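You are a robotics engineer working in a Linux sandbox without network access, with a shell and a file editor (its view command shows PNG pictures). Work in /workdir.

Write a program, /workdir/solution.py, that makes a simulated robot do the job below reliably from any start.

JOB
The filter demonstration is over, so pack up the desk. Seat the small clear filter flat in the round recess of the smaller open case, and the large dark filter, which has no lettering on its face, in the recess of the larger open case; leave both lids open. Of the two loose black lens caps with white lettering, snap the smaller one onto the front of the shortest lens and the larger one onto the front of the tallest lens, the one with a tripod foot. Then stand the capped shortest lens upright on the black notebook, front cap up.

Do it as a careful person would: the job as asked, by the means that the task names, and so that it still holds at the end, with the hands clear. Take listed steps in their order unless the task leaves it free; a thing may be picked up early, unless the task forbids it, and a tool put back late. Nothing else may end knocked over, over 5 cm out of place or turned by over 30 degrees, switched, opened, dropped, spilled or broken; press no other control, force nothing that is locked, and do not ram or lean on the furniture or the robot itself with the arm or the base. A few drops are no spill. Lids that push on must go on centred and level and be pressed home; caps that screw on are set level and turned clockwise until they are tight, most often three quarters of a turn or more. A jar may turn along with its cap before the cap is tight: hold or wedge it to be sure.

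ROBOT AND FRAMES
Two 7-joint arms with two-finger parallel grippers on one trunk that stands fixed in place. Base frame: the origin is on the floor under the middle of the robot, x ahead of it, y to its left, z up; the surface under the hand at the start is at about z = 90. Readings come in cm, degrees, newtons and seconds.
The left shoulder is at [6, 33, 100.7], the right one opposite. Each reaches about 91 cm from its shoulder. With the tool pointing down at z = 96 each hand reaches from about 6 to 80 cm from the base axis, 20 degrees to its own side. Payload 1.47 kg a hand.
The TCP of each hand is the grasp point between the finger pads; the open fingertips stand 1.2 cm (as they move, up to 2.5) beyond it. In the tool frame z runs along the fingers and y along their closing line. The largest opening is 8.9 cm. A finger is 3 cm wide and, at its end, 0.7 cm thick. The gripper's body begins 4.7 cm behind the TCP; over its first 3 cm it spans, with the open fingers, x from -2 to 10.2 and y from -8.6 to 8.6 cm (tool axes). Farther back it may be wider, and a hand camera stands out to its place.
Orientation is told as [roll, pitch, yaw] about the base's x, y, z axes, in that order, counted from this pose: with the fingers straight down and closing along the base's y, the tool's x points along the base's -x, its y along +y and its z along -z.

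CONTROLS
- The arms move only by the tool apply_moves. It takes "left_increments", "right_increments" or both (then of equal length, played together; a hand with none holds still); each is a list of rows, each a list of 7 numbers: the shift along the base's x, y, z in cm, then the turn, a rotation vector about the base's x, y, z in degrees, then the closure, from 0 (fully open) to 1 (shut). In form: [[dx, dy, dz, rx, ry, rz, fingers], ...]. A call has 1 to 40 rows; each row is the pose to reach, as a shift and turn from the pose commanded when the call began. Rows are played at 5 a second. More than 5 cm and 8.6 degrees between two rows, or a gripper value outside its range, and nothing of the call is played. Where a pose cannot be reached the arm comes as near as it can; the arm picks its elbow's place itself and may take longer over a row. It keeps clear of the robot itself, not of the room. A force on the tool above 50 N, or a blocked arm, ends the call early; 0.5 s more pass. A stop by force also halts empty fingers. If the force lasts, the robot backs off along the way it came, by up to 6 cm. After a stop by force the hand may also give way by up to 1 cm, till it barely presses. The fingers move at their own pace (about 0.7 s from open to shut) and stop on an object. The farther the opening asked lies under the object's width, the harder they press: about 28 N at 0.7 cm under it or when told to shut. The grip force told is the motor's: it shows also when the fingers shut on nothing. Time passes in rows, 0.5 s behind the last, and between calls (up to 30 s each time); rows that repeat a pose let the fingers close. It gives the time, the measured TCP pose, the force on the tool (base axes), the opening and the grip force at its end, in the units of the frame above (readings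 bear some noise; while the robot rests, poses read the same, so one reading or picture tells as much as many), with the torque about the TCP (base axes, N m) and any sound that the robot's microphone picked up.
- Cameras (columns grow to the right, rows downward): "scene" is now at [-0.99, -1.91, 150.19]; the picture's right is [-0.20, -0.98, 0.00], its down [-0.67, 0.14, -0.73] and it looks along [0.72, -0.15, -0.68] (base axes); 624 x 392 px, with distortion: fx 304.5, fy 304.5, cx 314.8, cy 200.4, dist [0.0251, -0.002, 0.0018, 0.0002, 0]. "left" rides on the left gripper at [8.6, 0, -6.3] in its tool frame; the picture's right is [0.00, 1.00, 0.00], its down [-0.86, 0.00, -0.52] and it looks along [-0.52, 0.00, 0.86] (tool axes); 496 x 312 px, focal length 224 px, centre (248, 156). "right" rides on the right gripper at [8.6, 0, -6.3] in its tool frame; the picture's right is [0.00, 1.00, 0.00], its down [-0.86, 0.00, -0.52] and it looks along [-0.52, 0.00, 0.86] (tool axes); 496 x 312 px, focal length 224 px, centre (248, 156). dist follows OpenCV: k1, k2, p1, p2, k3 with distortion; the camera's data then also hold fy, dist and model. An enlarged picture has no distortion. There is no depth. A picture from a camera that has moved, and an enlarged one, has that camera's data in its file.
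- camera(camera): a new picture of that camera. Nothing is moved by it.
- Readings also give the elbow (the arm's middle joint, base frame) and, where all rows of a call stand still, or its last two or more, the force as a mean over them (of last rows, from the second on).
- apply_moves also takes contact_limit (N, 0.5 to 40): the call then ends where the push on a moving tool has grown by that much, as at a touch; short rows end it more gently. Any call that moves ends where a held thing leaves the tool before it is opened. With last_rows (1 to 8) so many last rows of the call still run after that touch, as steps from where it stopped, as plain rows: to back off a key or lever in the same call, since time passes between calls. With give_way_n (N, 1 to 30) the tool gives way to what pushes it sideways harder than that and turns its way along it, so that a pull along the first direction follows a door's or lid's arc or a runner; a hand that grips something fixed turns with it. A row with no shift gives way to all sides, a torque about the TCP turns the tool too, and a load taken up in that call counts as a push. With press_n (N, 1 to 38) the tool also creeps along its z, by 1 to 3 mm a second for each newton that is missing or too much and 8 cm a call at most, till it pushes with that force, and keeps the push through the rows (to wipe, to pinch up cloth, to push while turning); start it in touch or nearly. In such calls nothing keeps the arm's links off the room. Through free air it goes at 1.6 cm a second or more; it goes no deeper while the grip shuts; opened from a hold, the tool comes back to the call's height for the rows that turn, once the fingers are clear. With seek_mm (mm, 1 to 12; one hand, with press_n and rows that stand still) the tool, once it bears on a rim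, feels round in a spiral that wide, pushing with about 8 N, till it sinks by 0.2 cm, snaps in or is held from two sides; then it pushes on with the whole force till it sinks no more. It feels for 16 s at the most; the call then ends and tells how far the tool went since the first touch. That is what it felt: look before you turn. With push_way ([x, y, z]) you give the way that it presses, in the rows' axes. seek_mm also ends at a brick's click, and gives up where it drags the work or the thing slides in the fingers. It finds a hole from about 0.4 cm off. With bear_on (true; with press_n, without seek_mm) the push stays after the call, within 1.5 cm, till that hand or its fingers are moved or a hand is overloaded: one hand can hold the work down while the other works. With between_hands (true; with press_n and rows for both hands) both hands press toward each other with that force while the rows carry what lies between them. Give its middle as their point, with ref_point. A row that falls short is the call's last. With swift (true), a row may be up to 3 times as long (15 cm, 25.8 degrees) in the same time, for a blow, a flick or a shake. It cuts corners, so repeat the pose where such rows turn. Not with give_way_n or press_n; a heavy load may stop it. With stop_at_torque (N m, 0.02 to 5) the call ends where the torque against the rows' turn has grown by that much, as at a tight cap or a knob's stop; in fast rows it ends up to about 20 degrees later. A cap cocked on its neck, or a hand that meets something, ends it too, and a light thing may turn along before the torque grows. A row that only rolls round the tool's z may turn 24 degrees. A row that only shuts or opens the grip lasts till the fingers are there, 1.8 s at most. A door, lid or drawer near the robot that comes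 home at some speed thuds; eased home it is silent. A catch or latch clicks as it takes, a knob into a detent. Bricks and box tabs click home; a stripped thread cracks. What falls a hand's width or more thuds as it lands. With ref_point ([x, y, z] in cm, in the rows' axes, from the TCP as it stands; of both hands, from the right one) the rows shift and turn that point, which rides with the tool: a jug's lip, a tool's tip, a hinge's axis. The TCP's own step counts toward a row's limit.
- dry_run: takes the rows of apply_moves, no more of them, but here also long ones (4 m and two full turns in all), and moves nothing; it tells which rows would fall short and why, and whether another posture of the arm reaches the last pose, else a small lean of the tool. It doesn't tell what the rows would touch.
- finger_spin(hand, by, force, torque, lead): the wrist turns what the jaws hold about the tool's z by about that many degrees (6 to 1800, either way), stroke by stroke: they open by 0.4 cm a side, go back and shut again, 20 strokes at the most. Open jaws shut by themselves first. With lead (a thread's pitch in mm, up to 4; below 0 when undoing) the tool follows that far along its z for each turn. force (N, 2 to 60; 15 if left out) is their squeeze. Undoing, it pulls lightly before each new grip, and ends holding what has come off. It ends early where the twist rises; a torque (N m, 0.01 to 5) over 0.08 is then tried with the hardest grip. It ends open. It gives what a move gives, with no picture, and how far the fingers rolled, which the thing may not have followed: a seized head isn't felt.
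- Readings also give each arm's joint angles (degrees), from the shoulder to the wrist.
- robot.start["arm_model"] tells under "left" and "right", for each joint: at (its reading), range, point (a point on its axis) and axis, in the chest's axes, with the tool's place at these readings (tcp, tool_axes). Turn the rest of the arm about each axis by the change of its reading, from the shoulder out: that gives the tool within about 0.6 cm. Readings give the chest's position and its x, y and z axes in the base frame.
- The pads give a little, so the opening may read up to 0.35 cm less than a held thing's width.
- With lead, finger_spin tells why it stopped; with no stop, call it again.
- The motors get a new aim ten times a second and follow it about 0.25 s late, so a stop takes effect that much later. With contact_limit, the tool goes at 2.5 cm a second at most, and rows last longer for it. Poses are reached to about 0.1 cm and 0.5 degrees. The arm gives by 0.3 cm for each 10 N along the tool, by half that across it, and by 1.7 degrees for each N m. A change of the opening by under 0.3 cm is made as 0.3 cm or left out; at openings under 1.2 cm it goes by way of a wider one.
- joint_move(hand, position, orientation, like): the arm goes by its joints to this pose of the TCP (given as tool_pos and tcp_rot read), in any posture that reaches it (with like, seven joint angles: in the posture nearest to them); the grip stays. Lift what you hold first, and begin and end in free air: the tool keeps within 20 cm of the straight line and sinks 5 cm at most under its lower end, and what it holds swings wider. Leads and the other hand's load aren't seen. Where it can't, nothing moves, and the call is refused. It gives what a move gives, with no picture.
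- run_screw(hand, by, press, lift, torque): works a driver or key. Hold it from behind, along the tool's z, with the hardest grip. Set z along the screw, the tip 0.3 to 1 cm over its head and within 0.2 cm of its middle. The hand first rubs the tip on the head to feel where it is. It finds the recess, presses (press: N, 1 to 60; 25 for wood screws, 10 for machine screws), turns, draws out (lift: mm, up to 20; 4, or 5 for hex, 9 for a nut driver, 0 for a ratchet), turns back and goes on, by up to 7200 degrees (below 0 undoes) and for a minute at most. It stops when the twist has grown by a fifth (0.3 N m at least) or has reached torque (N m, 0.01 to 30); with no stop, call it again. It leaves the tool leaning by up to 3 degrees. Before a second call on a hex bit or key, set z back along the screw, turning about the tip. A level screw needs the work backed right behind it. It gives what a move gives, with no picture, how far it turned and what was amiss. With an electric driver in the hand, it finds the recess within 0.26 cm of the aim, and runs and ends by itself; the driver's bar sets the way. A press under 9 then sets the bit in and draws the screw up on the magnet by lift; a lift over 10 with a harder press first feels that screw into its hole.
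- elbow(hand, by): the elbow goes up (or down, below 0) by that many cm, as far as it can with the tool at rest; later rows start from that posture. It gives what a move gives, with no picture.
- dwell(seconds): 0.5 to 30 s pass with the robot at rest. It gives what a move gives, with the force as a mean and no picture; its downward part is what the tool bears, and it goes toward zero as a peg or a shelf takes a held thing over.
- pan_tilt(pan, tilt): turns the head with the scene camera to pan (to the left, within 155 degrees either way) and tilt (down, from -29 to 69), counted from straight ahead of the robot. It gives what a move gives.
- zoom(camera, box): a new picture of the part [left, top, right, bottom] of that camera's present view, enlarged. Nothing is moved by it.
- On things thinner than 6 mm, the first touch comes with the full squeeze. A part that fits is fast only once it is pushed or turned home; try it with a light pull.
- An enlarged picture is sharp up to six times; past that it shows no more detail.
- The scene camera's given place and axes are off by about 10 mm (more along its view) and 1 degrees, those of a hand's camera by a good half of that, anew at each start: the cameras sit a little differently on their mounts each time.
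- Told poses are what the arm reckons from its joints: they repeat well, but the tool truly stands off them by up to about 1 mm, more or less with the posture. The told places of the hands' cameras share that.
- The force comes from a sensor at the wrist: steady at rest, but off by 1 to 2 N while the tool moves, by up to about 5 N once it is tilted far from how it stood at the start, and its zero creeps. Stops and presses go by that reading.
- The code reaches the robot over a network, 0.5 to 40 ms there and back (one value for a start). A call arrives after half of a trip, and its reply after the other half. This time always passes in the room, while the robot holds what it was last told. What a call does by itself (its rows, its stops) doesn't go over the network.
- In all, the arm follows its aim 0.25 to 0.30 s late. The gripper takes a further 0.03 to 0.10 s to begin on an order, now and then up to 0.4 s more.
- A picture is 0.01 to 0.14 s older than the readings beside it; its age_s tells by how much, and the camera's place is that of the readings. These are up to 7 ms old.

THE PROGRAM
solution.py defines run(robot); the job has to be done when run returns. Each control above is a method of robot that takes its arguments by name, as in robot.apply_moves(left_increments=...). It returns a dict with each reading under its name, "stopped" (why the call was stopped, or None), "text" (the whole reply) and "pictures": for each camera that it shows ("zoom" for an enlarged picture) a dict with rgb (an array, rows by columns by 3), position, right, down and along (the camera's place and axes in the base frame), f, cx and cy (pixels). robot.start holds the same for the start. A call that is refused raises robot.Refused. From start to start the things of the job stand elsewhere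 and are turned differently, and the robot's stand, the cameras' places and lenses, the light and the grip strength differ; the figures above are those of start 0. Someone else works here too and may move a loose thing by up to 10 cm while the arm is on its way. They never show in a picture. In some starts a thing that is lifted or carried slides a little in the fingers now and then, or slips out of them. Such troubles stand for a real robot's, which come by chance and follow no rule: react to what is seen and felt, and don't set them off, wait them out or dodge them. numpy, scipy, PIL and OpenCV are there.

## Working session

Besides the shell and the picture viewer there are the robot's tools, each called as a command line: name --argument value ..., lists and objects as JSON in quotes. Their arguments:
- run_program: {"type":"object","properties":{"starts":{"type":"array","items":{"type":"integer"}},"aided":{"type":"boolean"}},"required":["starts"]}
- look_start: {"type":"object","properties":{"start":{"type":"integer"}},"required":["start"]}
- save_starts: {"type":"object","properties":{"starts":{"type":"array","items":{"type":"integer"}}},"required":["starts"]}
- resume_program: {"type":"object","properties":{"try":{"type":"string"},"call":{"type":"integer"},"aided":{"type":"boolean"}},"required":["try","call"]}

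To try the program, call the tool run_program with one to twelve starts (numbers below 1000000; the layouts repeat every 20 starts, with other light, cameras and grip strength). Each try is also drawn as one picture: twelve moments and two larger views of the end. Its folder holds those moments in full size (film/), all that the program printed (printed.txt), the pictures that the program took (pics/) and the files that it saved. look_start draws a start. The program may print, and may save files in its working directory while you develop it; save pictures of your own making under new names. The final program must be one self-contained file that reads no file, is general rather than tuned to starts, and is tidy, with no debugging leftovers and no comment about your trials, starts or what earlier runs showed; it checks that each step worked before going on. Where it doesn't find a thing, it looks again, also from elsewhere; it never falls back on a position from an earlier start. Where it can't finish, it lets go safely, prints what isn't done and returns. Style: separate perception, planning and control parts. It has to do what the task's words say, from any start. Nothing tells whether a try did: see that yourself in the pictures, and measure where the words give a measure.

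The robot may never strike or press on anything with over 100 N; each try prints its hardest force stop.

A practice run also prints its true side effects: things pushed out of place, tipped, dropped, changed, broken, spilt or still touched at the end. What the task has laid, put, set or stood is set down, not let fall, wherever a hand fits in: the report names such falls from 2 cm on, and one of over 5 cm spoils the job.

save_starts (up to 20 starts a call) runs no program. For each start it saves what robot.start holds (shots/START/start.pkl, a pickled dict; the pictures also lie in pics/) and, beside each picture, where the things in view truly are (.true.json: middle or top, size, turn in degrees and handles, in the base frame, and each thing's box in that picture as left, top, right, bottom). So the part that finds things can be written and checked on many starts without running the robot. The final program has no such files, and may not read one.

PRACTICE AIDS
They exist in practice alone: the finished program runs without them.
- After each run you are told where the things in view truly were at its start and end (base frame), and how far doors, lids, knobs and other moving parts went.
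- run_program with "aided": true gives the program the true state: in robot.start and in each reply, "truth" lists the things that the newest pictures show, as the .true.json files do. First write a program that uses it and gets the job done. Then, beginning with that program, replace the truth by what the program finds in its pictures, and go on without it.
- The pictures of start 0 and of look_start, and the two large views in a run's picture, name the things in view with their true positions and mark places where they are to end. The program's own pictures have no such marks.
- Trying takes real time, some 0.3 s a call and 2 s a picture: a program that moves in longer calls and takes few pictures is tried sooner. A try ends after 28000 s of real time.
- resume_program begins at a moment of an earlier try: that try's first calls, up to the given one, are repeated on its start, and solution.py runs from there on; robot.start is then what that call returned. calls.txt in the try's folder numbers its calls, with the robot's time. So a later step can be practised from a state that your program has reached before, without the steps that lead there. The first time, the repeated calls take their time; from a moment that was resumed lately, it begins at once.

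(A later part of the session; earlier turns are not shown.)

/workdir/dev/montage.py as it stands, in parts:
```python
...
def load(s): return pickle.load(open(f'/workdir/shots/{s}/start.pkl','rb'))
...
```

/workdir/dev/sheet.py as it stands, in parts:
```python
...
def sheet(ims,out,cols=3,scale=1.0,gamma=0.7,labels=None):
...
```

View /workdir/view/a.png

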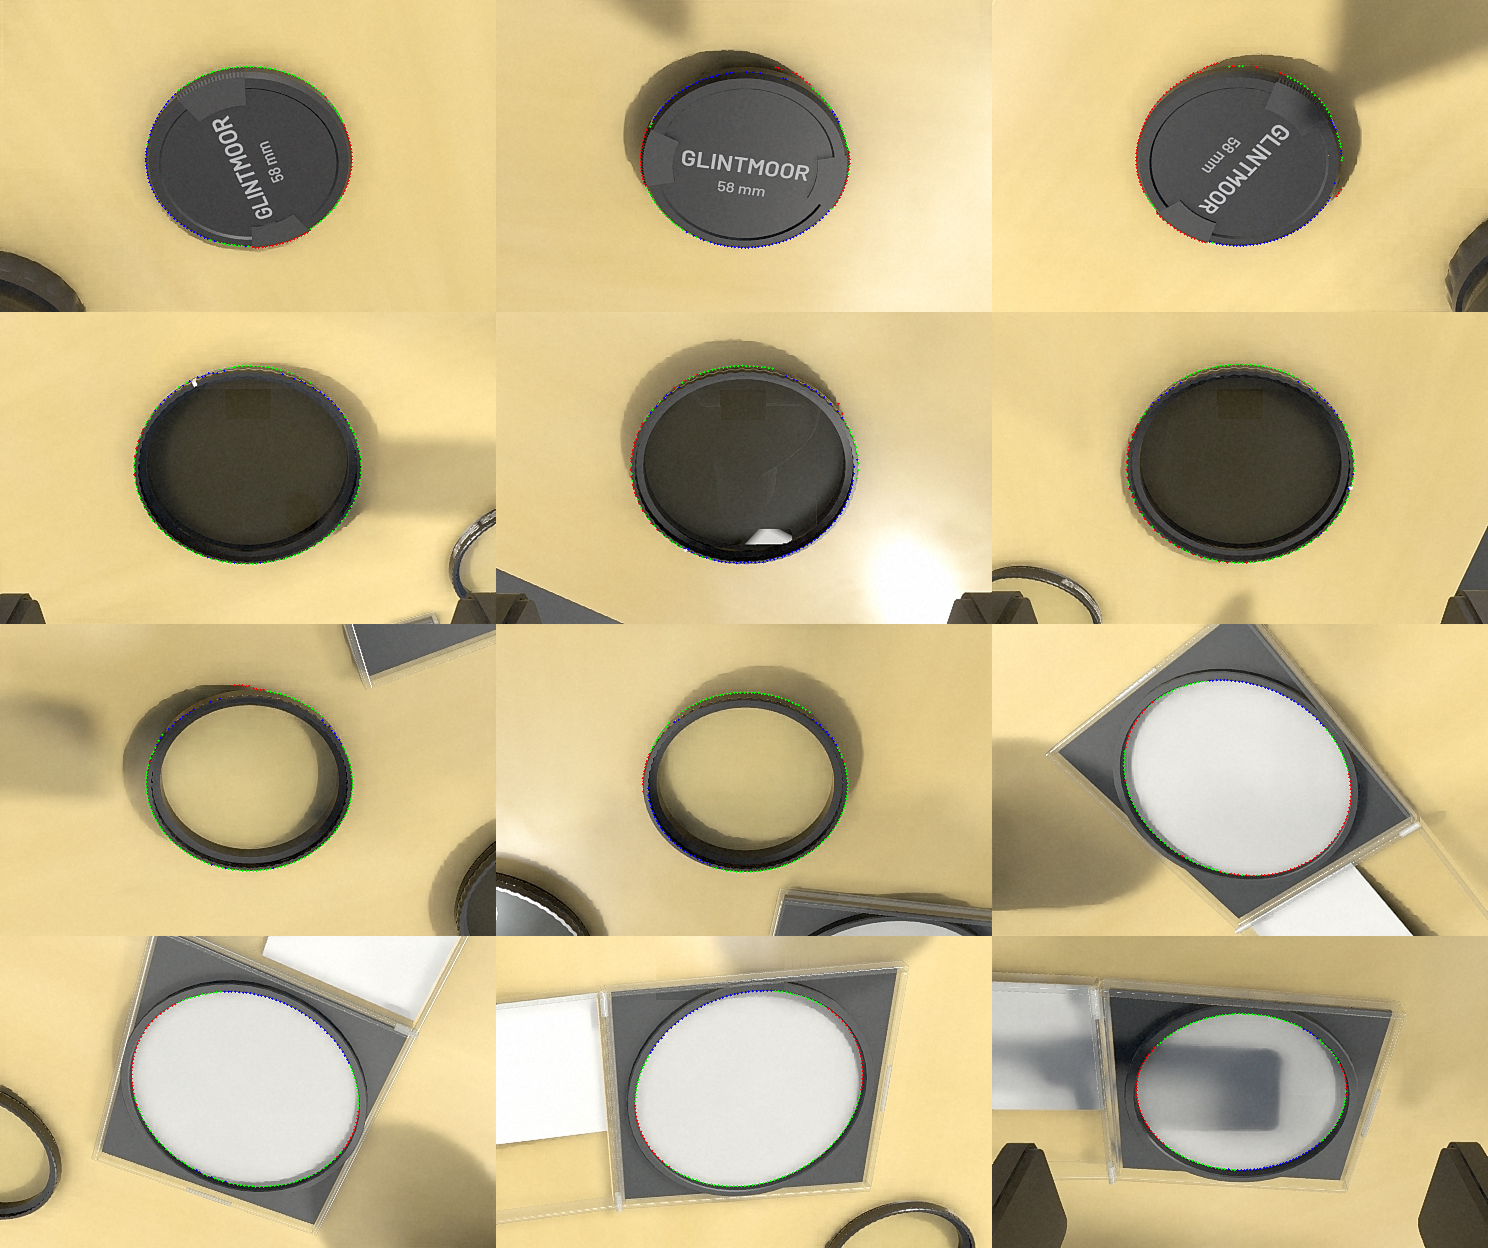

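```bash
cd /workdir; ls; ls runs src dev; wc -l src/*.py dev/*.py; cat src/a_head.py src/b1_views.py
```

```text
dev
pics
runs
shots
solution.py
src
start0
view
dev:
__pycache__
aid.py
build.sh
core.py
dims.py
kin0.py
montage.py
mount0.pkl
ortho.py
sheet.py
xlib.py

runs:
002_start0
003_start0
004_start0
005_start0
006_start0
007_start0
008_start0
009_start0

src:
a_head.py
b1_views.py
c_plan.py
d_control.py
  108 src/a_head.py
  141 src/b1_views.py
  139 src/c_plan.py
  111 src/d_control.py
   38 dev/aid.py
  501 dev/core.py
   52 dev/dims.py
   10 dev/kin0.py
   14 dev/montage.py
   13 dev/ortho.py
   15 dev/sheet.py
   59 dev/xlib.py
 1201 total
"""Pack up the desk after a filter demonstration.

Seats both filters in their open cases, snaps both front caps on and stands the capped short
lens on the notebook.  Lengths are in cm, angles in degrees, forces in N, all in the base frame.

Parts: geometry, perception (pictures -> poses), planning (poses -> clear paths),
control (paths -> robot calls) and the job, which checks each step before it takes the next.
"""
from dataclasses import dataclass, field, replace

import cv2
import numpy as np
from scipy.ndimage import gaussian_filter1d, maximum_filter
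from scipy.optimize import least_squares
from scipy.spatial.transform import Rotation

# ======================================================================================
# Geometry
# ======================================================================================

UP = np.array([0.0, 0.0, 1.0])
TOOL_DOWN = np.diag([-1.0, 1.0, -1.0])
FULL_GAP = 8.9


def norm(v):
    return float(np.linalg.norm(v))


def unit(v):
    return np.asarray(v, float) / norm(v)


def heading(degrees):
    return np.array([np.cos(np.radians(degrees)), np.sin(np.radians(degrees)), 0.0])


def bearing(v):
    return float(np.degrees(np.arctan2(v[1], v[0])))


def wrapped(degrees, period=360.0):
    return (degrees + period / 2) % period - period / 2


def flat(v):
    return np.array([v[0], v[1], 0.0])


def skew(v):
    return np.array([[0, -v[2], v[1]], [v[2], 0, -v[0]], [-v[1], v[0], 0]])


def about(axis, degrees):
    k, a = skew(axis), np.radians(degrees)
    return np.eye(3) + np.sin(a) * k + (1 - np.cos(a)) * k @ k


def leaning(up):
    """The shortest turn that takes the vertical to the direction up."""
    k = skew([-up[1], up[0], 0.0])
    return np.eye(3) + k + k @ k / (1 + up[2])


def tilt_of(up):
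    return float(np.degrees(np.arccos(np.clip(up[2], -1, 1))))


def tip_reach(gap):
    """How far the fingertips stand beyond the TCP; their linkage swings on 5.5 cm arms."""
    return float(np.sqrt(5.5 ** 2 - (gap / 2 - 0.9) ** 2) - 2.97)


@dataclass(frozen=True)
class Pose:
    """A tool pose.  The yaw is not wrapped, so it also tells the way round; up is minus the tool's z."""
    at: np.ndarray
    yaw: float
    up: np.ndarray = field(default_factory=UP.copy)

    @property
    def axes(self):
        return leaning(self.up) @ about(UP, self.yaw) @ TOOL_DOWN

    def raised(self, height):
        return replace(self, at=self.at + height * self.up)

    def shifted(self, by):
        return replace(self, at=self.at + by)

    def at_height(self, z):
        return replace(self, at=np.array([self.at[0], self.at[1], z]))

    def towards(self, other, share):
        return Pose(self.at + share * (other.at - self.at), self.yaw + share * (other.yaw - self.yaw),
                    unit(self.up + share * (other.up - self.up)))


def between(start, waypoints, step=4.0, turn=7.5):
    """Evenly spaced poses from start (left out) through the waypoints."""
    poses = []
    for goal in waypoints:
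        swing = abs(goal.yaw - start.yaw) + np.degrees(norm(goal.up - start.up))
        count = int(np.ceil(max(norm(goal.at - start.at) / step, swing / turn, 1e-6)))
        poses += [start.towards(goal, k / count) for k in range(1, count + 1)]
        start = goal
    return poses

# ======================================================================================
# Perception: pictures
# ======================================================================================

class Mount:
    """How a camera truly sits against its told place: a shift (cm) and a turn (rad) in its own axes."""

    def __init__(self):
        self.error = np.zeros(6)


class View:
    """A picture without distortion, and its camera."""

    def __init__(self, picture, mount):
        self.rgb = np.asarray(picture["rgb"], np.float32)
        self.size = self.rgb.shape[1::-1]
        self.f, self.centre = float(picture["f"]), np.array([picture["cx"], picture["cy"]], float) - 0.5
        self.told_at = np.array(picture["position"], float)
        u, _, v = np.linalg.svd(np.array([picture["right"], picture["down"], picture["along"]], float).T)
        self.told_axes, self.mount = u @ v, mount
        self.covered = np.zeros(self.rgb.shape[:2], np.uint8)

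    def frame(self, error=None):
        error = self.mount.error if error is None else error
        return self.told_at + self.told_axes @ error[:3], self.told_axes @ Rotation.from_rotvec(error[3:]).as_matrix()

    @property
    def at(self):
        return self.frame()[0]

    def depth(self, points):
        at, axes = self.frame()
        return (points - at) @ axes[:, 2]

    def project(self, points):
        at, axes = self.frame()
        local = (points - at) @ axes
        return self.centre + self.f * local[..., :2] / np.maximum(local[..., 2:], 0.5)

    def rays(self, pixels, error=None):
        at, axes = self.frame(error)
        return at, np.concatenate([(pixels - self.centre) / self.f, np.ones_like(pixels[..., :1])], -1) @ axes.T

    def on_plane(self, pixels, z):
        at, rays = self.rays(np.asarray(pixels, float))
        return at + rays * ((z - at[2]) / rays[..., 2:])

    def sample(self, image, pixels, outside=np.nan):
        """Values of an image (of this picture's size) at pixels given as an array [..., n, 2]."""
        grid = np.clip(pixels, -9, 9999).reshape(-1, pixels.shape[-2], 2).astype(np.float32)
        values = [cv2.remap(image, part, None, cv2.INTER_LINEAR, borderMode=cv2.BORDER_CONSTANT,
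                            borderValue=(outside,) * 4) for part in np.array_split(grid, len(grid) // 30000 + 1)]
        return np.concatenate(values).reshape(pixels.shape[:-1] + image.shape[2:])

    def hull_mask(self, point_sets):
        """The pixels that the convex hulls of some sets of points take up."""
        mask = np.zeros(self.rgb.shape[:2], np.uint8)
        for points in point_sets:
            points = points[self.depth(points) > 0.5]
            if len(points) > 2:
                pixels = np.clip(self.project(points) * 8, -1e5, 1e5).astype(np.int32)
                cv2.fillConvexPoly(mask, cv2.convexHull(pixels), 1, shift=3)
        return mask

    def cover(self, point_sets):
        """Marks what is hidden behind the robot or another body."""
        self.covered |= self.hull_mask(point_sets)


# ======================================================================================
# Perception: fitting round bodies to their outlines
# ======================================================================================

class Shape:
    """A body of revolution, from (height, radius) pairs.  A hollow one is a light patch seen through a dark wall."""

    def __init__(self, profile, hollow=False):
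        self.corners, self.hollow = np.array(profile, float), hollow
        self.profile = np.vstack([np.linspace(a, b, int(abs(b[0] - a[0]) / 0.3) + 2)
                                  for a, b in zip(self.corners, self.corners[1:])])
        self.height, self.radius = self.corners[:, 0].max(), self.corners[:, 1].max()

    def circles(self, at, up=UP, grown=0.0):
        around = heading_ring(72) @ leaning(up).T
        return [at + z * up + (r + grown) * around for z, r in self.corners]

    def hulls(self, at, up=UP, grown=0.0):
        circles = self.circles(at, up, grown)
        return [np.vstack(pair) for pair in zip(circles, circles[1:])]

    def mask(self, view, at, up=UP):
        if self.hollow:
            return np.minimum.reduce([view.hull_mask([circle]) for circle in self.circles(at, up)])
        return view.hull_mask(self.hulls(at, up))

    def miss(self, origin, rays, at, up):
        """How far each ray passes outside the outline."""
        axes = leaning(up)
        origin, rays = (origin - at) @ axes, rays @ axes
        along = (self.profile[:, 0] - origin[2]) / rays[:, 2:]
        beyond = np.hypot(origin[0] + along * rays[:, :1], origin[1] + along * rays[:, 1:2]) - self.profile[:, 1]
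        return beyond.max(1) if self.hollow else beyond.min(1)


def heading_ring(count):
    angles = np.linspace(0, 2 * np.pi, count, endpoint=False)
    return np.column_stack([np.cos(angles), np.sin(angles), np.zeros(count)])


def trace(view, shape, at, up, reach, count=160):
    """Edge pixels within reach (cm) of a body's expected outline, and the number of places that were in view."""
    contours, _ = cv2.findContours(shape.mask(view, at, up), cv2.RETR_EXTERNAL, cv2.CHAIN_APPROX_NONE)
    line = max(contours, key=len)[:, 0].astype(float) if contours else np.empty((0, 2))
    if len(line) < 30:
        return np.empty((0, 2)), 0
    line = gaussian_filter1d(line, max(1.5, len(line) / 200), axis=0, mode="wrap")
    along = np.roll(line, -1, 0) - np.roll(line, 1, 0)
    picked = np.linspace(0, len(line), count, endpoint=False).astype(int)
    line, along = line[picked], along[picked] / np.linalg.norm(along[picked], axis=1, keepdims=True)
    lighter = along[:, ::-1] * ([1, -1] if shape.hollow else [-1, 1])

    span = max(1.5, reach * view.f / view.depth(at + shape.height * up))
    offsets = np.arange(-np.ceil(span) - 3, np.ceil(span) + 3.1, 0.5)
    pixels = line[:, None] + offsets[:, None] * lighter[:, None]
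    light = np.where(view.covered > 0, np.nan, view.rgb[..., :2].mean(-1)).astype(np.float32)
    strips = np.mean([view.sample(light, pixels + side * along[:, None]) for side in (-1, 0, 1)], 0)
    seen = ~np.isnan(strips).any(1)
    if not seen.any():
        return np.empty((0, 2)), 0
    line, lighter, strips = line[seen], lighter[seen], gaussian_filter1d(strips[seen], 1.0, axis=1)

    rows = np.arange(len(line))[:, None]
    rise = np.log((strips[:, 6:] + 12) / (strips[:, :-6] + 12))[:, 3:-3]
    best = (rise * (1 - 0.3 * (offsets[6:-6] / offsets[-7]) ** 2)).argmax(1)
    near = best[:, None] + 6 + np.arange(-4, 5)
    slope = np.maximum(np.gradient(strips, axis=1)[rows, near], 0) ** 2
    found = (slope * offsets[near]).sum(1) / (slope.sum(1) + 1e-9)
    sharp = rise[rows[:, 0], best] > 0.3
    return (line + found[:, None] * lighter)[sharp], int(seen.sum())
```

```bash
cd /workdir; cat src/c_plan.py src/d_control.py
```

```text
# ======================================================================================
# Planning
# ======================================================================================

@dataclass(frozen=True)
class Obstacle:
    """An upright prism over a rectangle with rounded corners (a cylinder where half is zero)."""
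    at: np.ndarray
    top: float
    radius: float = 0.0
    half: tuple = (0.0, 0.0)
    yaw: float = 0.0

    def plan_distance(self, points):
        local = (points[..., :2] - self.at[:2]) @ about(UP, self.yaw)[:2, :2]
        beyond = np.abs(local) - self.half
        return np.linalg.norm(np.maximum(beyond, 0), axis=-1) + np.minimum(beyond.max(-1), 0) - self.radius

    def distance(self, points):
        side, above = self.plan_distance(points), points[..., 2] - self.top
        return np.hypot(np.maximum(side, 0), np.maximum(above, 0)) + np.minimum(np.maximum(side, above), 0)


def clearance(balls, obstacles):
    """The least gap between balls (rows of x, y, z, radius) and obstacles."""
    return min((float((o.distance(balls[:, :3]) - balls[:, 3]).min()) for o in obstacles), default=99.0)


def finger_balls(gap):
    """The fingers and their links as balls in the tool frame."""
    tip, balls = tip_reach(gap), []
    for side in (-1, 1):
        pad = gap / 2
        for x in (-1.2, -0.4, 0.4, 1.2):
            balls.append((x, side * (pad + 0.35), tip - 0.35, 0.4))
        for x in (-0.85, 0.0, 0.85):
            balls += [(x, side * (pad + 0.7), tip - back, 0.75) for back in (1.6, 2.6, 3.6)]
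        for x in (-0.5, 0.5):
            balls += [(x, side * (pad + 1.2), tip - 4.5, 1.0), (x, side * (pad + 2.4), tip - 6.1, 1.1)]
        balls += [(0.0, side * min(7.7, pad + 3.8), tip - 7.6, 1.1), (0.0, side * 6.0, -7.7, 1.1)]
    return np.array(balls)


PALM_BALLS = np.array(
    [(x, y, -5.4, 0.9) for x in (-1.2, 0.5, 2.2) for y in (-4.3, -2.2, 0, 2.2, 4.3)]
    + [(x, y, z, 1.3) for z, xs in ((-7.5, (-1.3, 2.1)), (-10, (-1.8, 2.3)), (-12.5, (-2.2, 2.5)))
       for x in xs for y in (-3.9, -2, 0, 2, 3.9)]
    + [(-4.5, y, z, 1.3) for y in (-2, 0, 2) for z in (-9.1, -11)]
    + [(9.3, 0, -7.8, 2.2), (7.0, 0, -10.3, 0.9), (5.0, 0, -11.5, 0.9), (0, 4.6, -16.3, 1.2)]
    + [(0, 0, z, 3.9) for z in (-13, -15.5, -18, -21, -24.5)])


def hand_balls(pose, gap, extra=()):
    local = np.vstack([finger_balls(gap), PALM_BALLS, np.reshape(extra, (-1, 4))])
    return np.column_stack([pose.at + local[:, :3] @ pose.axes.T, local[:, 3]])


class Kinematics:
    """One arm's joints, and the posture that it takes by itself along a row of tool poses."""
    LEAST_ELBOW = 33.0
    JOINT_MARGIN = 4.0

    def __init__(self, model, chest, chest_axes):
        self.chest, self.chest_axes = np.array(chest, float), np.array(chest_axes, float).T
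        self.zero = np.array(model["at"], float)
        self.points = np.array(model["point"], float)
        self.axes = np.array([unit(a) for a in model["axis"]])
        self.tcp, self.tool_axes = np.array(model["tcp"], float), np.array(model["tool_axes"], float).T
        self.limits = np.array(model["range"], float) + [self.JOINT_MARGIN, -self.JOINT_MARGIN]
        self.limits[3, 0] = self.LEAST_ELBOW
        self.shoulder = self.chest + self.chest_axes @ self.points[0]
        self.sense = float(np.sign(self.axes[0, 2]))

    def forward(self, joints):
        turn, shift = self.chest_axes, self.chest
        points, axes = np.empty((7, 3)), np.empty((7, 3))
        for i in range(7):
            points[i], axes[i] = turn @ self.points[i] + shift, turn @ self.axes[i]
            turn = turn @ about(self.axes[i], joints[i] - self.zero[i])
            shift = points[i] - turn @ self.points[i]
        return points, axes, turn @ self.tcp + shift, turn @ self.tool_axes

    def solve(self, joints, pose, rounds=12):
        """The joint angles for a pose that are reached with the least change, or None."""
        joints, goal = np.array(joints, float), pose.axes
        for _ in range(rounds):
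            points, axes, tcp, tool = self.forward(joints)
            error = np.r_[(pose.at - tcp) / 30, np.cross(tool.T, goal.T).sum(0) / 2]
            if np.abs(error).max() < 1e-3:
                inside = (joints >= self.limits[:, 0]).all() and (joints <= self.limits[:, 1]).all()
                return joints if inside else None
            jacobian = np.vstack([np.cross(axes, tcp - points).T / 30, axes.T])
            change = jacobian.T @ np.linalg.solve(jacobian @ jacobian.T + 1e-4 * np.eye(6), error)
            joints += np.degrees(change) * min(1.0, 0.3 / np.abs(change).max())
        return None

    def plain_yaw(self, at):
        """The yaw at which the last joint stands in the middle of its range."""
        return bearing(at - self.shoulder) + 180.0

    def elbow_up(self, pose):
        """The posture for a pose with the arm in an upright plane, or None."""
        azimuth, spin = bearing(pose.at - self.shoulder), pose.yaw - self.plain_yaw(pose.at)
        return self.solve([self.sense * azimuth, 0, 0, 100, 0, 80, -self.sense * spin], pose, rounds=40)

    def pose_of(self, at, axes, joints):
        up = -axes[:, 2]
        yaw = bearing(leaning(up).T @ -axes[:, 0])
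        about_yaw = self.plain_yaw(at) - self.sense * joints[6]
        return Pose(np.array(at, float), about_yaw + wrapped(yaw - about_yaw), up)

    def link_balls(self, joints):
        """Wrist, forearm and upper arm as balls in the base frame."""
        points, axes, _, tool = self.forward(joints)
        elbow, wrist, flange = points[3], points[5], points[6]
        root = wrist + axes[4] * ((elbow - wrist) @ axes[4])
        neck = flange - 7.0 * tool[:, 2]
        balls = [(*(neck + s * (wrist - neck)), 4.2) for s in (0.33, 0.66)]
        for s in np.linspace(0, 1, 12):
            across = axes[5] if s < 0.5 else axes[3]
            balls += [(*(wrist + s * (root - wrist) + y * across), 4.3 + s) for y in (-3.5, 0, 3.5)]
        balls += [(*(self.shoulder + s * (elbow - self.shoulder)), 8.0) for s in (0.3, 0.65, 1.0)]
        return np.array(balls)

    def room_along(self, joints, poses, gap, obstacles, load=(), enough=-99.0):
        """The least clearance along poses and the last posture; (-99, None) where they are out of reach."""
        room = 99.0
        column = [Obstacle(self.shoulder, self.shoulder[2] + 6, 8.0)]
        for pose in poses:
            joints = self.solve(joints, pose)
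            if joints is None:
                return -99.0, None
            hand = hand_balls(pose, gap, load)
            room = min(room, clearance(np.vstack([hand, self.link_balls(joints)]), obstacles),
                       clearance(hand, column))
            if room < enough:
                return room, None
        return room, joints

# ======================================================================================
# Control
# ======================================================================================

class Trouble(Exception):
    """A step went wrong; the job looks again and repeats it."""


class Link:
    """The robot's calls, with the newest readings and the sounds heard since they were last asked for."""

    def __init__(self, robot):
        self.robot, self.reading, self.sounds = robot, dict(robot.start), []

    def call(self, name, **arguments):
        try:
            reply = getattr(self.robot, name)(**arguments)
        except self.robot.Refused as refusal:
            raise Trouble(f"{name} was refused: {refusal}") from None
        self.reading.update(reply)
        if reply.get("heard"):
            self.sounds.append(str(reply["heard"]))
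        return reply

    def heard(self):
        sounds, self.sounds = " ".join(self.sounds), []
        return sounds


class Arm:
    """Moves one arm.  Keeps the commanded pose (aim), since rows count from it."""
    ROWS_A_CALL = 20

    def __init__(self, link, side):
        self.link, self.side = link, side
        start = link.reading
        self.kinematics = Kinematics(start["arm_model"][side], start["chest position"], start["chest axes"])
        self.aim, self.opening = self.pose, FULL_GAP
        self.dither = np.random.default_rng(0)

    def read(self, name):
        return np.array(self.link.reading[f"{self.side}_{name}"], float)

    @property
    def joints(self):
        return self.read("joint angles")

    @property
    def gap(self):
        return float(self.read("finger_gap"))

    @property
    def pose(self):
        axes = Rotation.from_euler("xyz", self.read("tcp_rot"), degrees=True).as_matrix() @ TOOL_DOWN
        return self.kinematics.pose_of(self.read("tool_pos"), axes, self.joints)

    def play(self, poses, **options):
        """Runs through poses; tells why it stopped, or None."""
        closure = float(np.clip(1 - self.opening / FULL_GAP, 0, 1))
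        for first in range(0, len(poses), self.ROWS_A_CALL):
            part, back = poses[first:first + self.ROWS_A_CALL], self.aim.axes.T
            rows = [[*map(float, p.at - self.aim.at),
                     *map(float, Rotation.from_matrix(p.axes @ back).as_rotvec(degrees=True)), closure] for p in part]
            reply = self.link.call("apply_moves", **{f"{self.side}_increments": rows}, **options)
            self.aim, pose = part[-1], self.pose
            if reply["stopped"] or norm(pose.at - self.aim.at) > 0.2:
                self.aim = pose if norm(pose.up - self.aim.up) > 0.015 or abs(pose.yaw - self.aim.yaw) > 1 \
                    else replace(self.aim, at=pose.at)
            if reply["stopped"]:
                return reply["stopped"]
        return None

    def move(self, *waypoints, step=4.0, rest=0):
        """Goes through free air."""
        poses = between(self.aim, waypoints, step)
        stopped = self.play(poses + poses[-1:] * rest)
        if not stopped and norm(self.pose.at - poses[-1].at) > 0.2:
            stopped = self.play(between(self.aim, poses[-1:], min(step, 1.0)))
        if stopped or norm(self.pose.at - poses[-1].at) > 0.5:
            raise Trouble(f"the {self.side} arm did not arrive: {stopped or 'out of reach'}")

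    def swing(self, pose, joints):
        """Goes by the joints to a pose in a given posture."""
        angles = Rotation.from_matrix(pose.axes @ TOOL_DOWN).as_euler("xyz", degrees=True)
        try:
            self.link.call("joint_move", hand=self.side, position=[*map(float, pose.at)],
                           orientation=[*map(float, angles)], like=[*map(float, joints)])
        finally:
            self.aim = self.pose
        if norm(self.aim.at - pose.at) > 0.5:
            raise Trouble(f"the {self.side} arm did not arrive")
        self.aim = replace(pose, yaw=self.aim.yaw + wrapped(pose.yaw - self.aim.yaw))

    def set_fingers(self, opening):
        self.opening = min(opening, FULL_GAP)
        self.play([self.aim] * 2)

    def touch(self, goal, force=2.0, step=0.1):
        """Creeps to a pose; tells whether it met something on the way."""
        return bool(self.play(between(self.aim, [goal], step), contact_limit=force))

    def settle(self, goal, within=0.03, height=0.04, tries=14):
        """Brings the measured TCP close to the goal.  The joints move in small steps, so the aim is varied."""
        for attempt in range(tries):
            error = goal.at - self.pose.at
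            if norm(error[:2]) <= within * (1 + attempt / tries) and abs(error[2]) <= height * (1 + attempt / tries):
                return
            up = unit(goal.up + flat(self.dither.uniform(-0.003, 0.003, 3)))
            offset = np.clip(0.5 * (self.aim.at - goal.at + error), -0.1, 0.1)
            self.play([Pose(goal.at + offset, goal.yaw, up)])
```

```bash
cd /workdir; cat dev/aid.py dev/dims.py dev/sheet.py dev/build.sh solution.py
```

```text
from core import *
import pickle
class Rec:
    """wraps the robot: keeps the truth and every picture"""
    def __init__(s,robot):
        s.r=robot; s.start=robot.start; s.Refused=robot.Refused; s.T={}; s.log=[]; s.last={}; s.tag=''; s.take(robot.start)
    def take(s,r):
        for t in r.get('truth') or []: s.T[t['name']]={**s.T.get(t['name'],{}),**t}
        s.last.update({k:v for k,v in r.items() if k not in('pictures','truth','text')})
    def __getattr__(s,n):
        def f(**kw):
            r=getattr(s.r,n)(**kw); s.take(r)
            for c,p in r['pictures'].items():
                s.log.append(dict(tag=s.tag,cam=kw.get('camera',c),box=kw.get('box'),pic=p,read=dict(s.last),T=dict(s.T)))
            return r
        return f
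    def save(s,n='log.pkl'): pickle.dump(s.log,open(n,'wb'))
    def c(s,n): t=s.T[n]; return np.array(t.get('centre',t.get('top')),float)
NAMES=dict(uv='58mm UV filter',pol='77mm polarizing filter',c58='58mm UV filter case',c77='77mm polarizing filter case',prime='standard prime lens',tele='telephoto zoom lens',cap58='standard prime front cap',cap77='telephoto zoom front cap',book='notebook')
def true_obstacles(rec):
    t=rec.c(NAMES['tele']); yaw=rec.T[NAMES['tele']]['yaw']
    return [Obstacle(t,113,4.4),Obstacle(t+5.8*heading(yaw),104.5,0.3,(2,2),yaw),Obstacle(rec.c(NAMES['prime']),97,3.8)]
def zoom_at(link,cam,pose,c,w):
    ax=pose.axes; pos=pose.at+ax@[8.6,0,-6.3]; r=ax@[0,1,0]; d=ax@[-.856,0,-.517]; a=ax@[-.517,0,.856]
    v=c-pos; z=v@a; u,vv=248+224.3*(v@r)/z,156+224.3*(v@d)/z; w=w*224.3/z; hh=w*312/496
    box=[max(0,int(u-w)),max(0,int(vv-hh)),min(496,int(u+w)),min(312,int(vv+hh))]
    return link.call('zoom',camera=cam,box=box)['pictures']['zoom']
def park(arm):
    k=arm.kinematics; s=1 if arm.side=='left' else -1
    at=k.shoulder+heading(s*85)*30; at[2]=126
    p=Pose(at,k.plain_yaw(at))
    if arm.aim.at[2]<122:
        at=arm.aim.at; d=flat(at-k.shoulder)
        arm.move(arm.aim.at_height(max(at[2],104)), Pose(flat(k.shoulder)+unit(d)*min(norm(d),48)+UP*123,arm.aim.yaw))
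    arm.swing(p,k.elbow_up(p))
def ready(arm,goal):
    k=arm.kinematics; d=flat(goal.at-k.shoulder); at=flat(k.shoulder)+unit(d)*np.clip(norm(d),25,46)+UP*123
    p=Pose(at,goal.yaw); arm.swing(p,k.elbow_up(p))
import sys; sys.path.insert(0,'/workdir/dev')
from aid import *; from sheet import sheet
L=pickle.load(open('/workdir/runs/009_start0/log.pkl','rb'))
def finger_hulls(pose,gap):
    t=tip_reach(gap); out=[]
    for s in(-1,1):
        a=np.array([(x,s*y,z) for x in(-1.75,1.75) for y in(gap/2-.2,gap/2+.95) for z in(t+.2,t-5)])
        b=np.array([(x,s*y,z) for x in(-1.75,1.75) for y in(gap/2-.2,gap/2+1.7) for z in(t-.8,t-5)])
        out+=[pose.at+a@pose.axes.T,pose.at+b@pose.axes.T]
    return out
def tool(l):
    h=l['cam']; ax=Rotation.from_euler('xyz',l['read'][h+'_tcp_rot'],degrees=True).as_matrix()@TOOL_DOWN
    up=-ax[:,2]; return Pose(np.array(l['read'][h+'_tool_pos']),bearing(leaning(up).T@-ax[:,0]),up),l['read'][h+'_finger_gap']
M={'left':Mount(),'right':Mount()}
PROF=dict(cap58=[(0,2.8),(.28,2.8),(.28,3.0),(.68,3.0),(.78,2.92)],cap77=[(0,3.75),(.28,3.75),(.28,3.95),(.68,3.95),(.78,3.87)],
 uv=[(0,2.9),(.2,2.9),(.2,3.0),(.7,3.0)],pol=[(0,3.85),(.2,3.85),(.2,3.97),(.75,3.97)],
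 c58=[(0,2.9),(.35,3.05)],c77=[(0,3.85),(.35,4.0)],
 prime=[(0,3.35),(1.4,3.35),(1.5,3.2),(2.7,3.65),(4.3,3.65),(4.3,3.7),(5.5,3.7),(5.5,3.5),(6.0,3.5),(6.0,3.2),(6.3,3.2)],
 tele=[(0,3.35),(1.4,3.35),(1.5,3.3),(3.5,3.5),(4,3.75),(6,3.8),(6.5,4.1),(10,4.2),(10,4.3),(21,4.3),(21,4.2),(22.2,4.2)])
Z=dict(c58=90.3,c77=90.3)
V={}
for l in L:
    if l['tag'] in PROF:
        v=View(l['pic'],M[l['cam']]); v.cover(finger_hulls(*tool(l))); v.cam=l['cam']; V.setdefault(l['tag'],[]).append(v)
def truth(n):
    t=L[-1]['T'][NAMES[n]]; c=np.array(t.get('centre',t.get('top'))); c[2]=Z.get(n,90); return c
if __name__=='__main__':
    P={n:truth(n) for n in V}
    for cam,names in (('right',['cap58','pol','uv','c77','c58']),('left',['cap77'])):
        grow={n:0. for n in names}
        for reach in (1.0,0.6,0.25,0.12,0.1):
            S={n:Shape([(z,r+grow[n]) for z,r in PROF[n]],n[0]=='c' and n[1]!='a') for n in names}
            E=[(n,v,trace(v,S[n],P[n],UP,reach)[0]) for n in names for v in V[n]]
            S={n:Shape(PROF[n],n[0]=='c' and n[1]!='a') for n in names}
            def res(x,parts=False):
                r=[S[n].miss(*v.rays(e,x[:6]),x[6+4*names.index(n):][:3],UP)-x[9+4*names.index(n)] for n,v,e in E]
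                if parts: return r
                return np.concatenate(r+[[(x[8]-90)*10]])
            x0=np.r_[M[cam].error,np.concatenate([[*P[n],grow[n]] for n in names])]
            x=least_squares(res,x0,loss='cauchy',f_scale=reach/6,x_scale=np.r_[1,1,1,.05,.05,.05,np.ones(len(x0)-6)]).x
            M[cam].error=x[:6]
            for i,n in enumerate(names): P[n]=x[6+4*i:9+4*i]; grow[n]=x[9+4*i]
        print(cam,x[:3].round(3),np.degrees(x[3:6]).round(3))
        for n in names: print(n,(P[n]-truth(n)).round(3),round(grow[n],3),[(len(r),round(float(np.median(np.abs(r)))*1000)) for (m,v,e),r in zip(E,res(x,True)) if m==n])
        if cam=='right':
            ims=[]
            for (n,v,e),r in list(zip(E,res(x,True)))[::3]:
                im=cv2.resize(v.rgb[:,:,::-1],None,fx=2,fy=2,interpolation=cv2.INTER_CUBIC).clip(0,255).astype(np.uint8).copy()
                for p,d in zip(e,r): cv2.circle(im,tuple(((p+.5)*2-.5).round().astype(int).tolist()),2,(0,255,0) if abs(d)<.02 else (0,0,255) if d>0 else (255,0,0),-1)
                ims.append(im)
            sheet(ims,'/workdir/view/a.png',cols=3)
    pickle.dump({c:m.error for c,m in M.items()},open('/workdir/dev/mount0.pkl','wb'))
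import pickle,cv2,numpy as np,sys
def sheet(ims,out,cols=3,scale=1.0,gamma=0.7,labels=None):
    o=[]
    for k,i in enumerate(ims):
        i=(255*(np.clip(i,0,255)/255.)**gamma).astype(np.uint8)
        i=cv2.resize(i,(int(496*scale),int(312*scale)),interpolation=cv2.INTER_CUBIC) if scale else i
        i=np.ascontiguousarray(i)
        if labels: cv2.putText(i,labels[k],(4,16),0,0.5,(0,0,255),1)
        o.append(i)
    while len(o)%cols: o.append(np.zeros_like(o[0]))
    cv2.imwrite(out,np.vstack([np.hstack(o[i:i+cols]) for i in range(0,len(o),cols)]))
if __name__=='__main__':
    L=pickle.load(open(sys.argv[1],'rb'))
    L=[l for l in L if l['box'] and any(k in l['tag'] for k in sys.argv[2].split(','))]
    sheet([l['pic']['rgb'][:,:,::-1] for l in L],'/workdir/view/a.png',labels=[l['tag'] for l in L])
#!/bin/bash
cd /workdir; python3 - <<'PY'
import glob
parts=[open(f).read().strip('\n') for f in sorted(glob.glob('src/*.py'))]
open('dev/core.py','w').write('\n\n\n'.join(parts)+'\n')
PY
import sys; sys.path.insert(0,'/workdir/dev')
from aid import *
def run(robot):
    rec=Rec(robot); link=Link(rec); A={s:Arm(link,s) for s in('left','right')}
    for a in A.values(): park(a)
    link.call('pan_tilt',pan=-5,tilt=50)
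    rec.tag='scene'; link.call('camera',camera='scene'); link.call('zoom',camera='scene',box=[0,0,624,392])
    obs=true_obstacles(rec)
    def views(arm,name,z0,w,spins,hs=((8,0,0),(15,3,6),(4,0,0))):
        k=arm.kinematics; c=rec.c(NAMES[name]); c[2]=z0
        for spin in spins:
            for h,dx,dy in hs:
                p=Pose(c+UP*h,k.plain_yaw(c)+spin); p=p.shifted(p.axes@[dx,dy*np.sign(spin+.1),0])
                for path in ([p],[arm.aim.at_height(max(arm.aim.at[2],p.at[2])),p.at_height(max(arm.aim.at[2],p.at[2])),p],[arm.aim.at_height(118),p.at_height(118),p]):
                    room,q=k.room_along(arm.joints,between(arm.aim,path,2),8.9,obs)
                    if room>1.5: break
                else: print('skip',name,spin,h,room); continue
                arm.move(*path,rest=1); rec.tag=name; zoom_at(link,arm.side,arm.pose,c,w)
    a=A['right']; ready(a,Pose(np.array([32,-29,100]),180.))
    S=(-120,0,120)
    views(a,'cap58',90.5,7.5,S); views(a,'pol',90.5,9,S[::-1]); views(a,'uv',90.5,7.5,(-60,60)); views(a,'c77',90.5,9,S[::-1]); views(a,'c58',90.5,7.5,(-60,60)); views(a,'prime',95,10,S[::-1],hs=((10,0,0),(16,3,4)))
    park(a)
    a=A['left']; ready(a,Pose(np.array([33,15,100]),150.))
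    views(a,'cap77',90.5,9,(-170,-90,90,170)); views(a,'tele',111,12,S[::-1],hs=((9,0,0),(13,3,4)))
    rec.save()
```

View /workdir/start0/pics/000_scene.png

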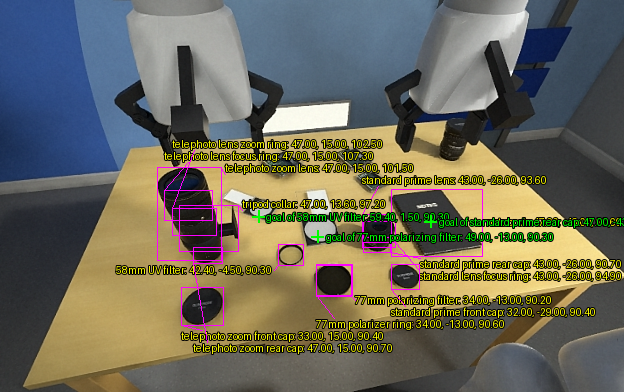

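```bash
cd /workdir; cat shots/0/pics/000_scene.true.json | python3 -c "
import json,sys
for t in json.load(sys.stdin)['things']: print(t)"; python3 - <<'E'
import sys; sys.path.insert(0,'dev')
import pickle,cv2,numpy as np
from sheet import sheet
L=pickle.load(open('runs/009_start0/log.pkl','rb'))
print([(i,l['tag']) for i,l in enumerate(L)])
im=L[1]['pic']['rgb']; print(im.shape, L[1]['pic']['f'])
cv2.imwrite('view/b.png',cv2.resize(im[:,:,::-1],None,fx=2,fy=2,interpolation=cv2.INTER_CUBIC))
sheet([l['pic']['rgb'][:,:,::-1] for l in L if l['tag'] in('c77','c58')],'view/a.png',cols=4,scale=0.85)
E
```

```text
{'name': '58mm UV filter', 'centre': [42.4, -4.5, 90.3], 'size': [6.0, 6.0, 0.7], 'yaw': -67.0, 'tilt': 0, 'foot_top_z': [90.0, 90.7], 'box': [278, 244, 303, 265]}
{'name': '58mm UV filter case', 'top': [59.4, 1.5, 90.3], 'size': [6.7, 7.4], 'yaw': 147.0}
{'name': '77mm polarizing filter', 'centre': [34.0, -13.0, 90.2], 'size': [7.9, 7.9, 0.5], 'yaw': -90.0, 'tilt': 0, 'foot_top_z': [90.0, 90.5], 'box': [316, 265, 351, 296]}
{'name': '77mm polarizing filter case', 'top': [49.0, -13.0, 90.3], 'size': [8.6, 9.3], 'yaw': 90.0}
{'name': 'standard prime lens', 'centre': [43.0, -26.0, 93.6], 'size': [7.4, 7.4, 5.5], 'yaw': -90.0, 'tilt': 0, 'foot_top_z': [90.8, 96.3], 'box': [362, 214, 395, 247]}
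{'name': 'telephoto zoom lens', 'centre': [47.0, 15.0, 101.5], 'size': [8.6, 8.6, 21.4], 'yaw': -90.0, 'tilt': 0, 'foot_top_z': [90.8, 112.2], 'box': [157, 167, 221, 260]}
{'name': 'standard prime rear cap', 'centre': [43.0, -26.0, 90.7], 'size': [6.7, 6.7, 1.4], 'yaw': -90.0, 'tilt': 0, 'foot_top_z': [90.0, 91.4], 'box': [363, 237, 390, 252]}
{'name': 'notebook', 'centre': [47.0, -43.0, 90.6], 'size': [15.5, 21.0, 1.3], 'yaw': -90.0, 'tilt': 0, 'foot_top_z': [90.0, 91.3], 'box': [391, 189, 482, 256]}
{'name': 'telephoto lens focus ring', 'centre': [47.0, 15.0, 107.3], 'handles': [[47.0, 15.0, 107.3]], 'moves': 'turns', 'axis': [0.0, 0.0, 1.0], 'pivot': [47.0, 15.0, 107.3], 'now': 0.0, 'shut_open': [0.0, 110.0], 'box': [164, 190, 212, 220]}
{'name': 'telephoto lens zoom ring', 'centre': [47.0, 15.0, 102.5], 'handles': [[47.0, 15.0, 102.5]], 'moves': 'turns', 'axis': [0.0, 0.0, 1.0], 'pivot': [47.0, 15.0, 102.5], 'now': 0.0, 'shut_open': [0.0, 80.0], 'box': [172, 208, 216, 235]}
{'name': 'standard lens focus ring', 'centre': [43.0, -26.0, 94.9], 'handles': [[43.0, -26.0, 94.9]], 'moves': 'turns', 'axis': [0.0, 0.0, 1.0], 'pivot': [43.0, -26.0, 94.9], 'now': 0.0, 'shut_open': [0.0, 110.0], 'box': [363, 221, 395, 242]}
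{'name': 'tripod collar', 'centre': [47.0, 13.6, 97.2], 'handles': [[47.0, 7.3, 100.4]], 'moves': 'turns', 'axis': [0.0, 0.0, 1.0], 'pivot': [47.0, 15.0, 97.0], 'now': 0.0, 'shut_open': [0.0, 90.0], 'box': [179, 205, 238, 251]}
{'name': 'standard prime front cap', 'centre': [32.0, -29.0, 90.4], 'size': [6.0, 6.0, 0.8], 'yaw': -90.0, 'tilt': 0, 'foot_top_z': [90.0, 90.8], 'box': [391, 264, 419, 289]}
{'name': '77mm polarizer ring', 'centre': [34.0, -13.0, 90.6], 'handles': [[34.0, -13.0, 90.6]], 'moves': 'turns', 'axis': [0.0, 0.0, 1.0], 'pivot': [34.0, -13.0, 90.6], 'now': -0.0, 'shut_open': [0.0, 360.0], 'box': [316, 264, 352, 295]}
{'name': 'telephoto zoom front cap', 'centre': [33.0, 15.0, 90.4], 'size': [7.9, 7.9, 0.8], 'yaw': -90.0, 'tilt': 0, 'foot_top_z': [90.0, 90.8], 'box': [181, 287, 223, 325]}
{'name': 'telephoto zoom rear cap', 'centre': [47.0, 15.0, 90.7], 'size': [6.7, 6.7, 1.4], 'yaw': -90.0, 'tilt': 0, 'foot_top_z': [90.0, 91.4], 'box': [193, 247, 222, 263]}
[(0, 'scene'), (1, 'scene'), (2, 'cap58'), (3, 'cap58'), (4, 'cap58'), (5, 'cap58'), (6, 'cap58'), (7, 'cap58'), (8, 'cap58'), (9, 'cap58'), (10, 'cap58'), (11, 'pol'), (12, 'pol'), (13, 'pol'), (14, 'pol'), (15, 'pol'), (16, 'pol'), (17, 'pol'), (18, 'pol'), (19, 'pol'), (20, 'uv'), (21, 'uv'), (22, 'uv'), (23, 'uv'), (24, 'uv'), (25, 'c77'), (26, 'c77'), (27, 'c77'), (28, 'c77'), (29, 'c77'), (30, 'c77'), (31, 'c77'), (32, 'c77'), (33, 'c77'), (34, 'c58'), (35, 'c58'), (36, 'c58'), (37, 'c58'), (38, 'prime'), (39, 'prime'), (40, 'prime'), (41, 'prime'), (42, 'prime'), (43, 'prime'), (44, 'cap77'), (45, 'cap77'), (46, 'cap77'), (47, 'cap77'), (48, 'cap77'), (49, 'cap77'), (50, 'cap77'), (51, 'cap77'), (52, 'cap77'), (53, 'cap77'), (54, 'cap77'), (55, 'tele'), (56, 'tele'), (57, 'tele'), (58, 'tele'),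 (59, 'tele'), (60, 'tele')]
(388, 624, 3) 304.7
```

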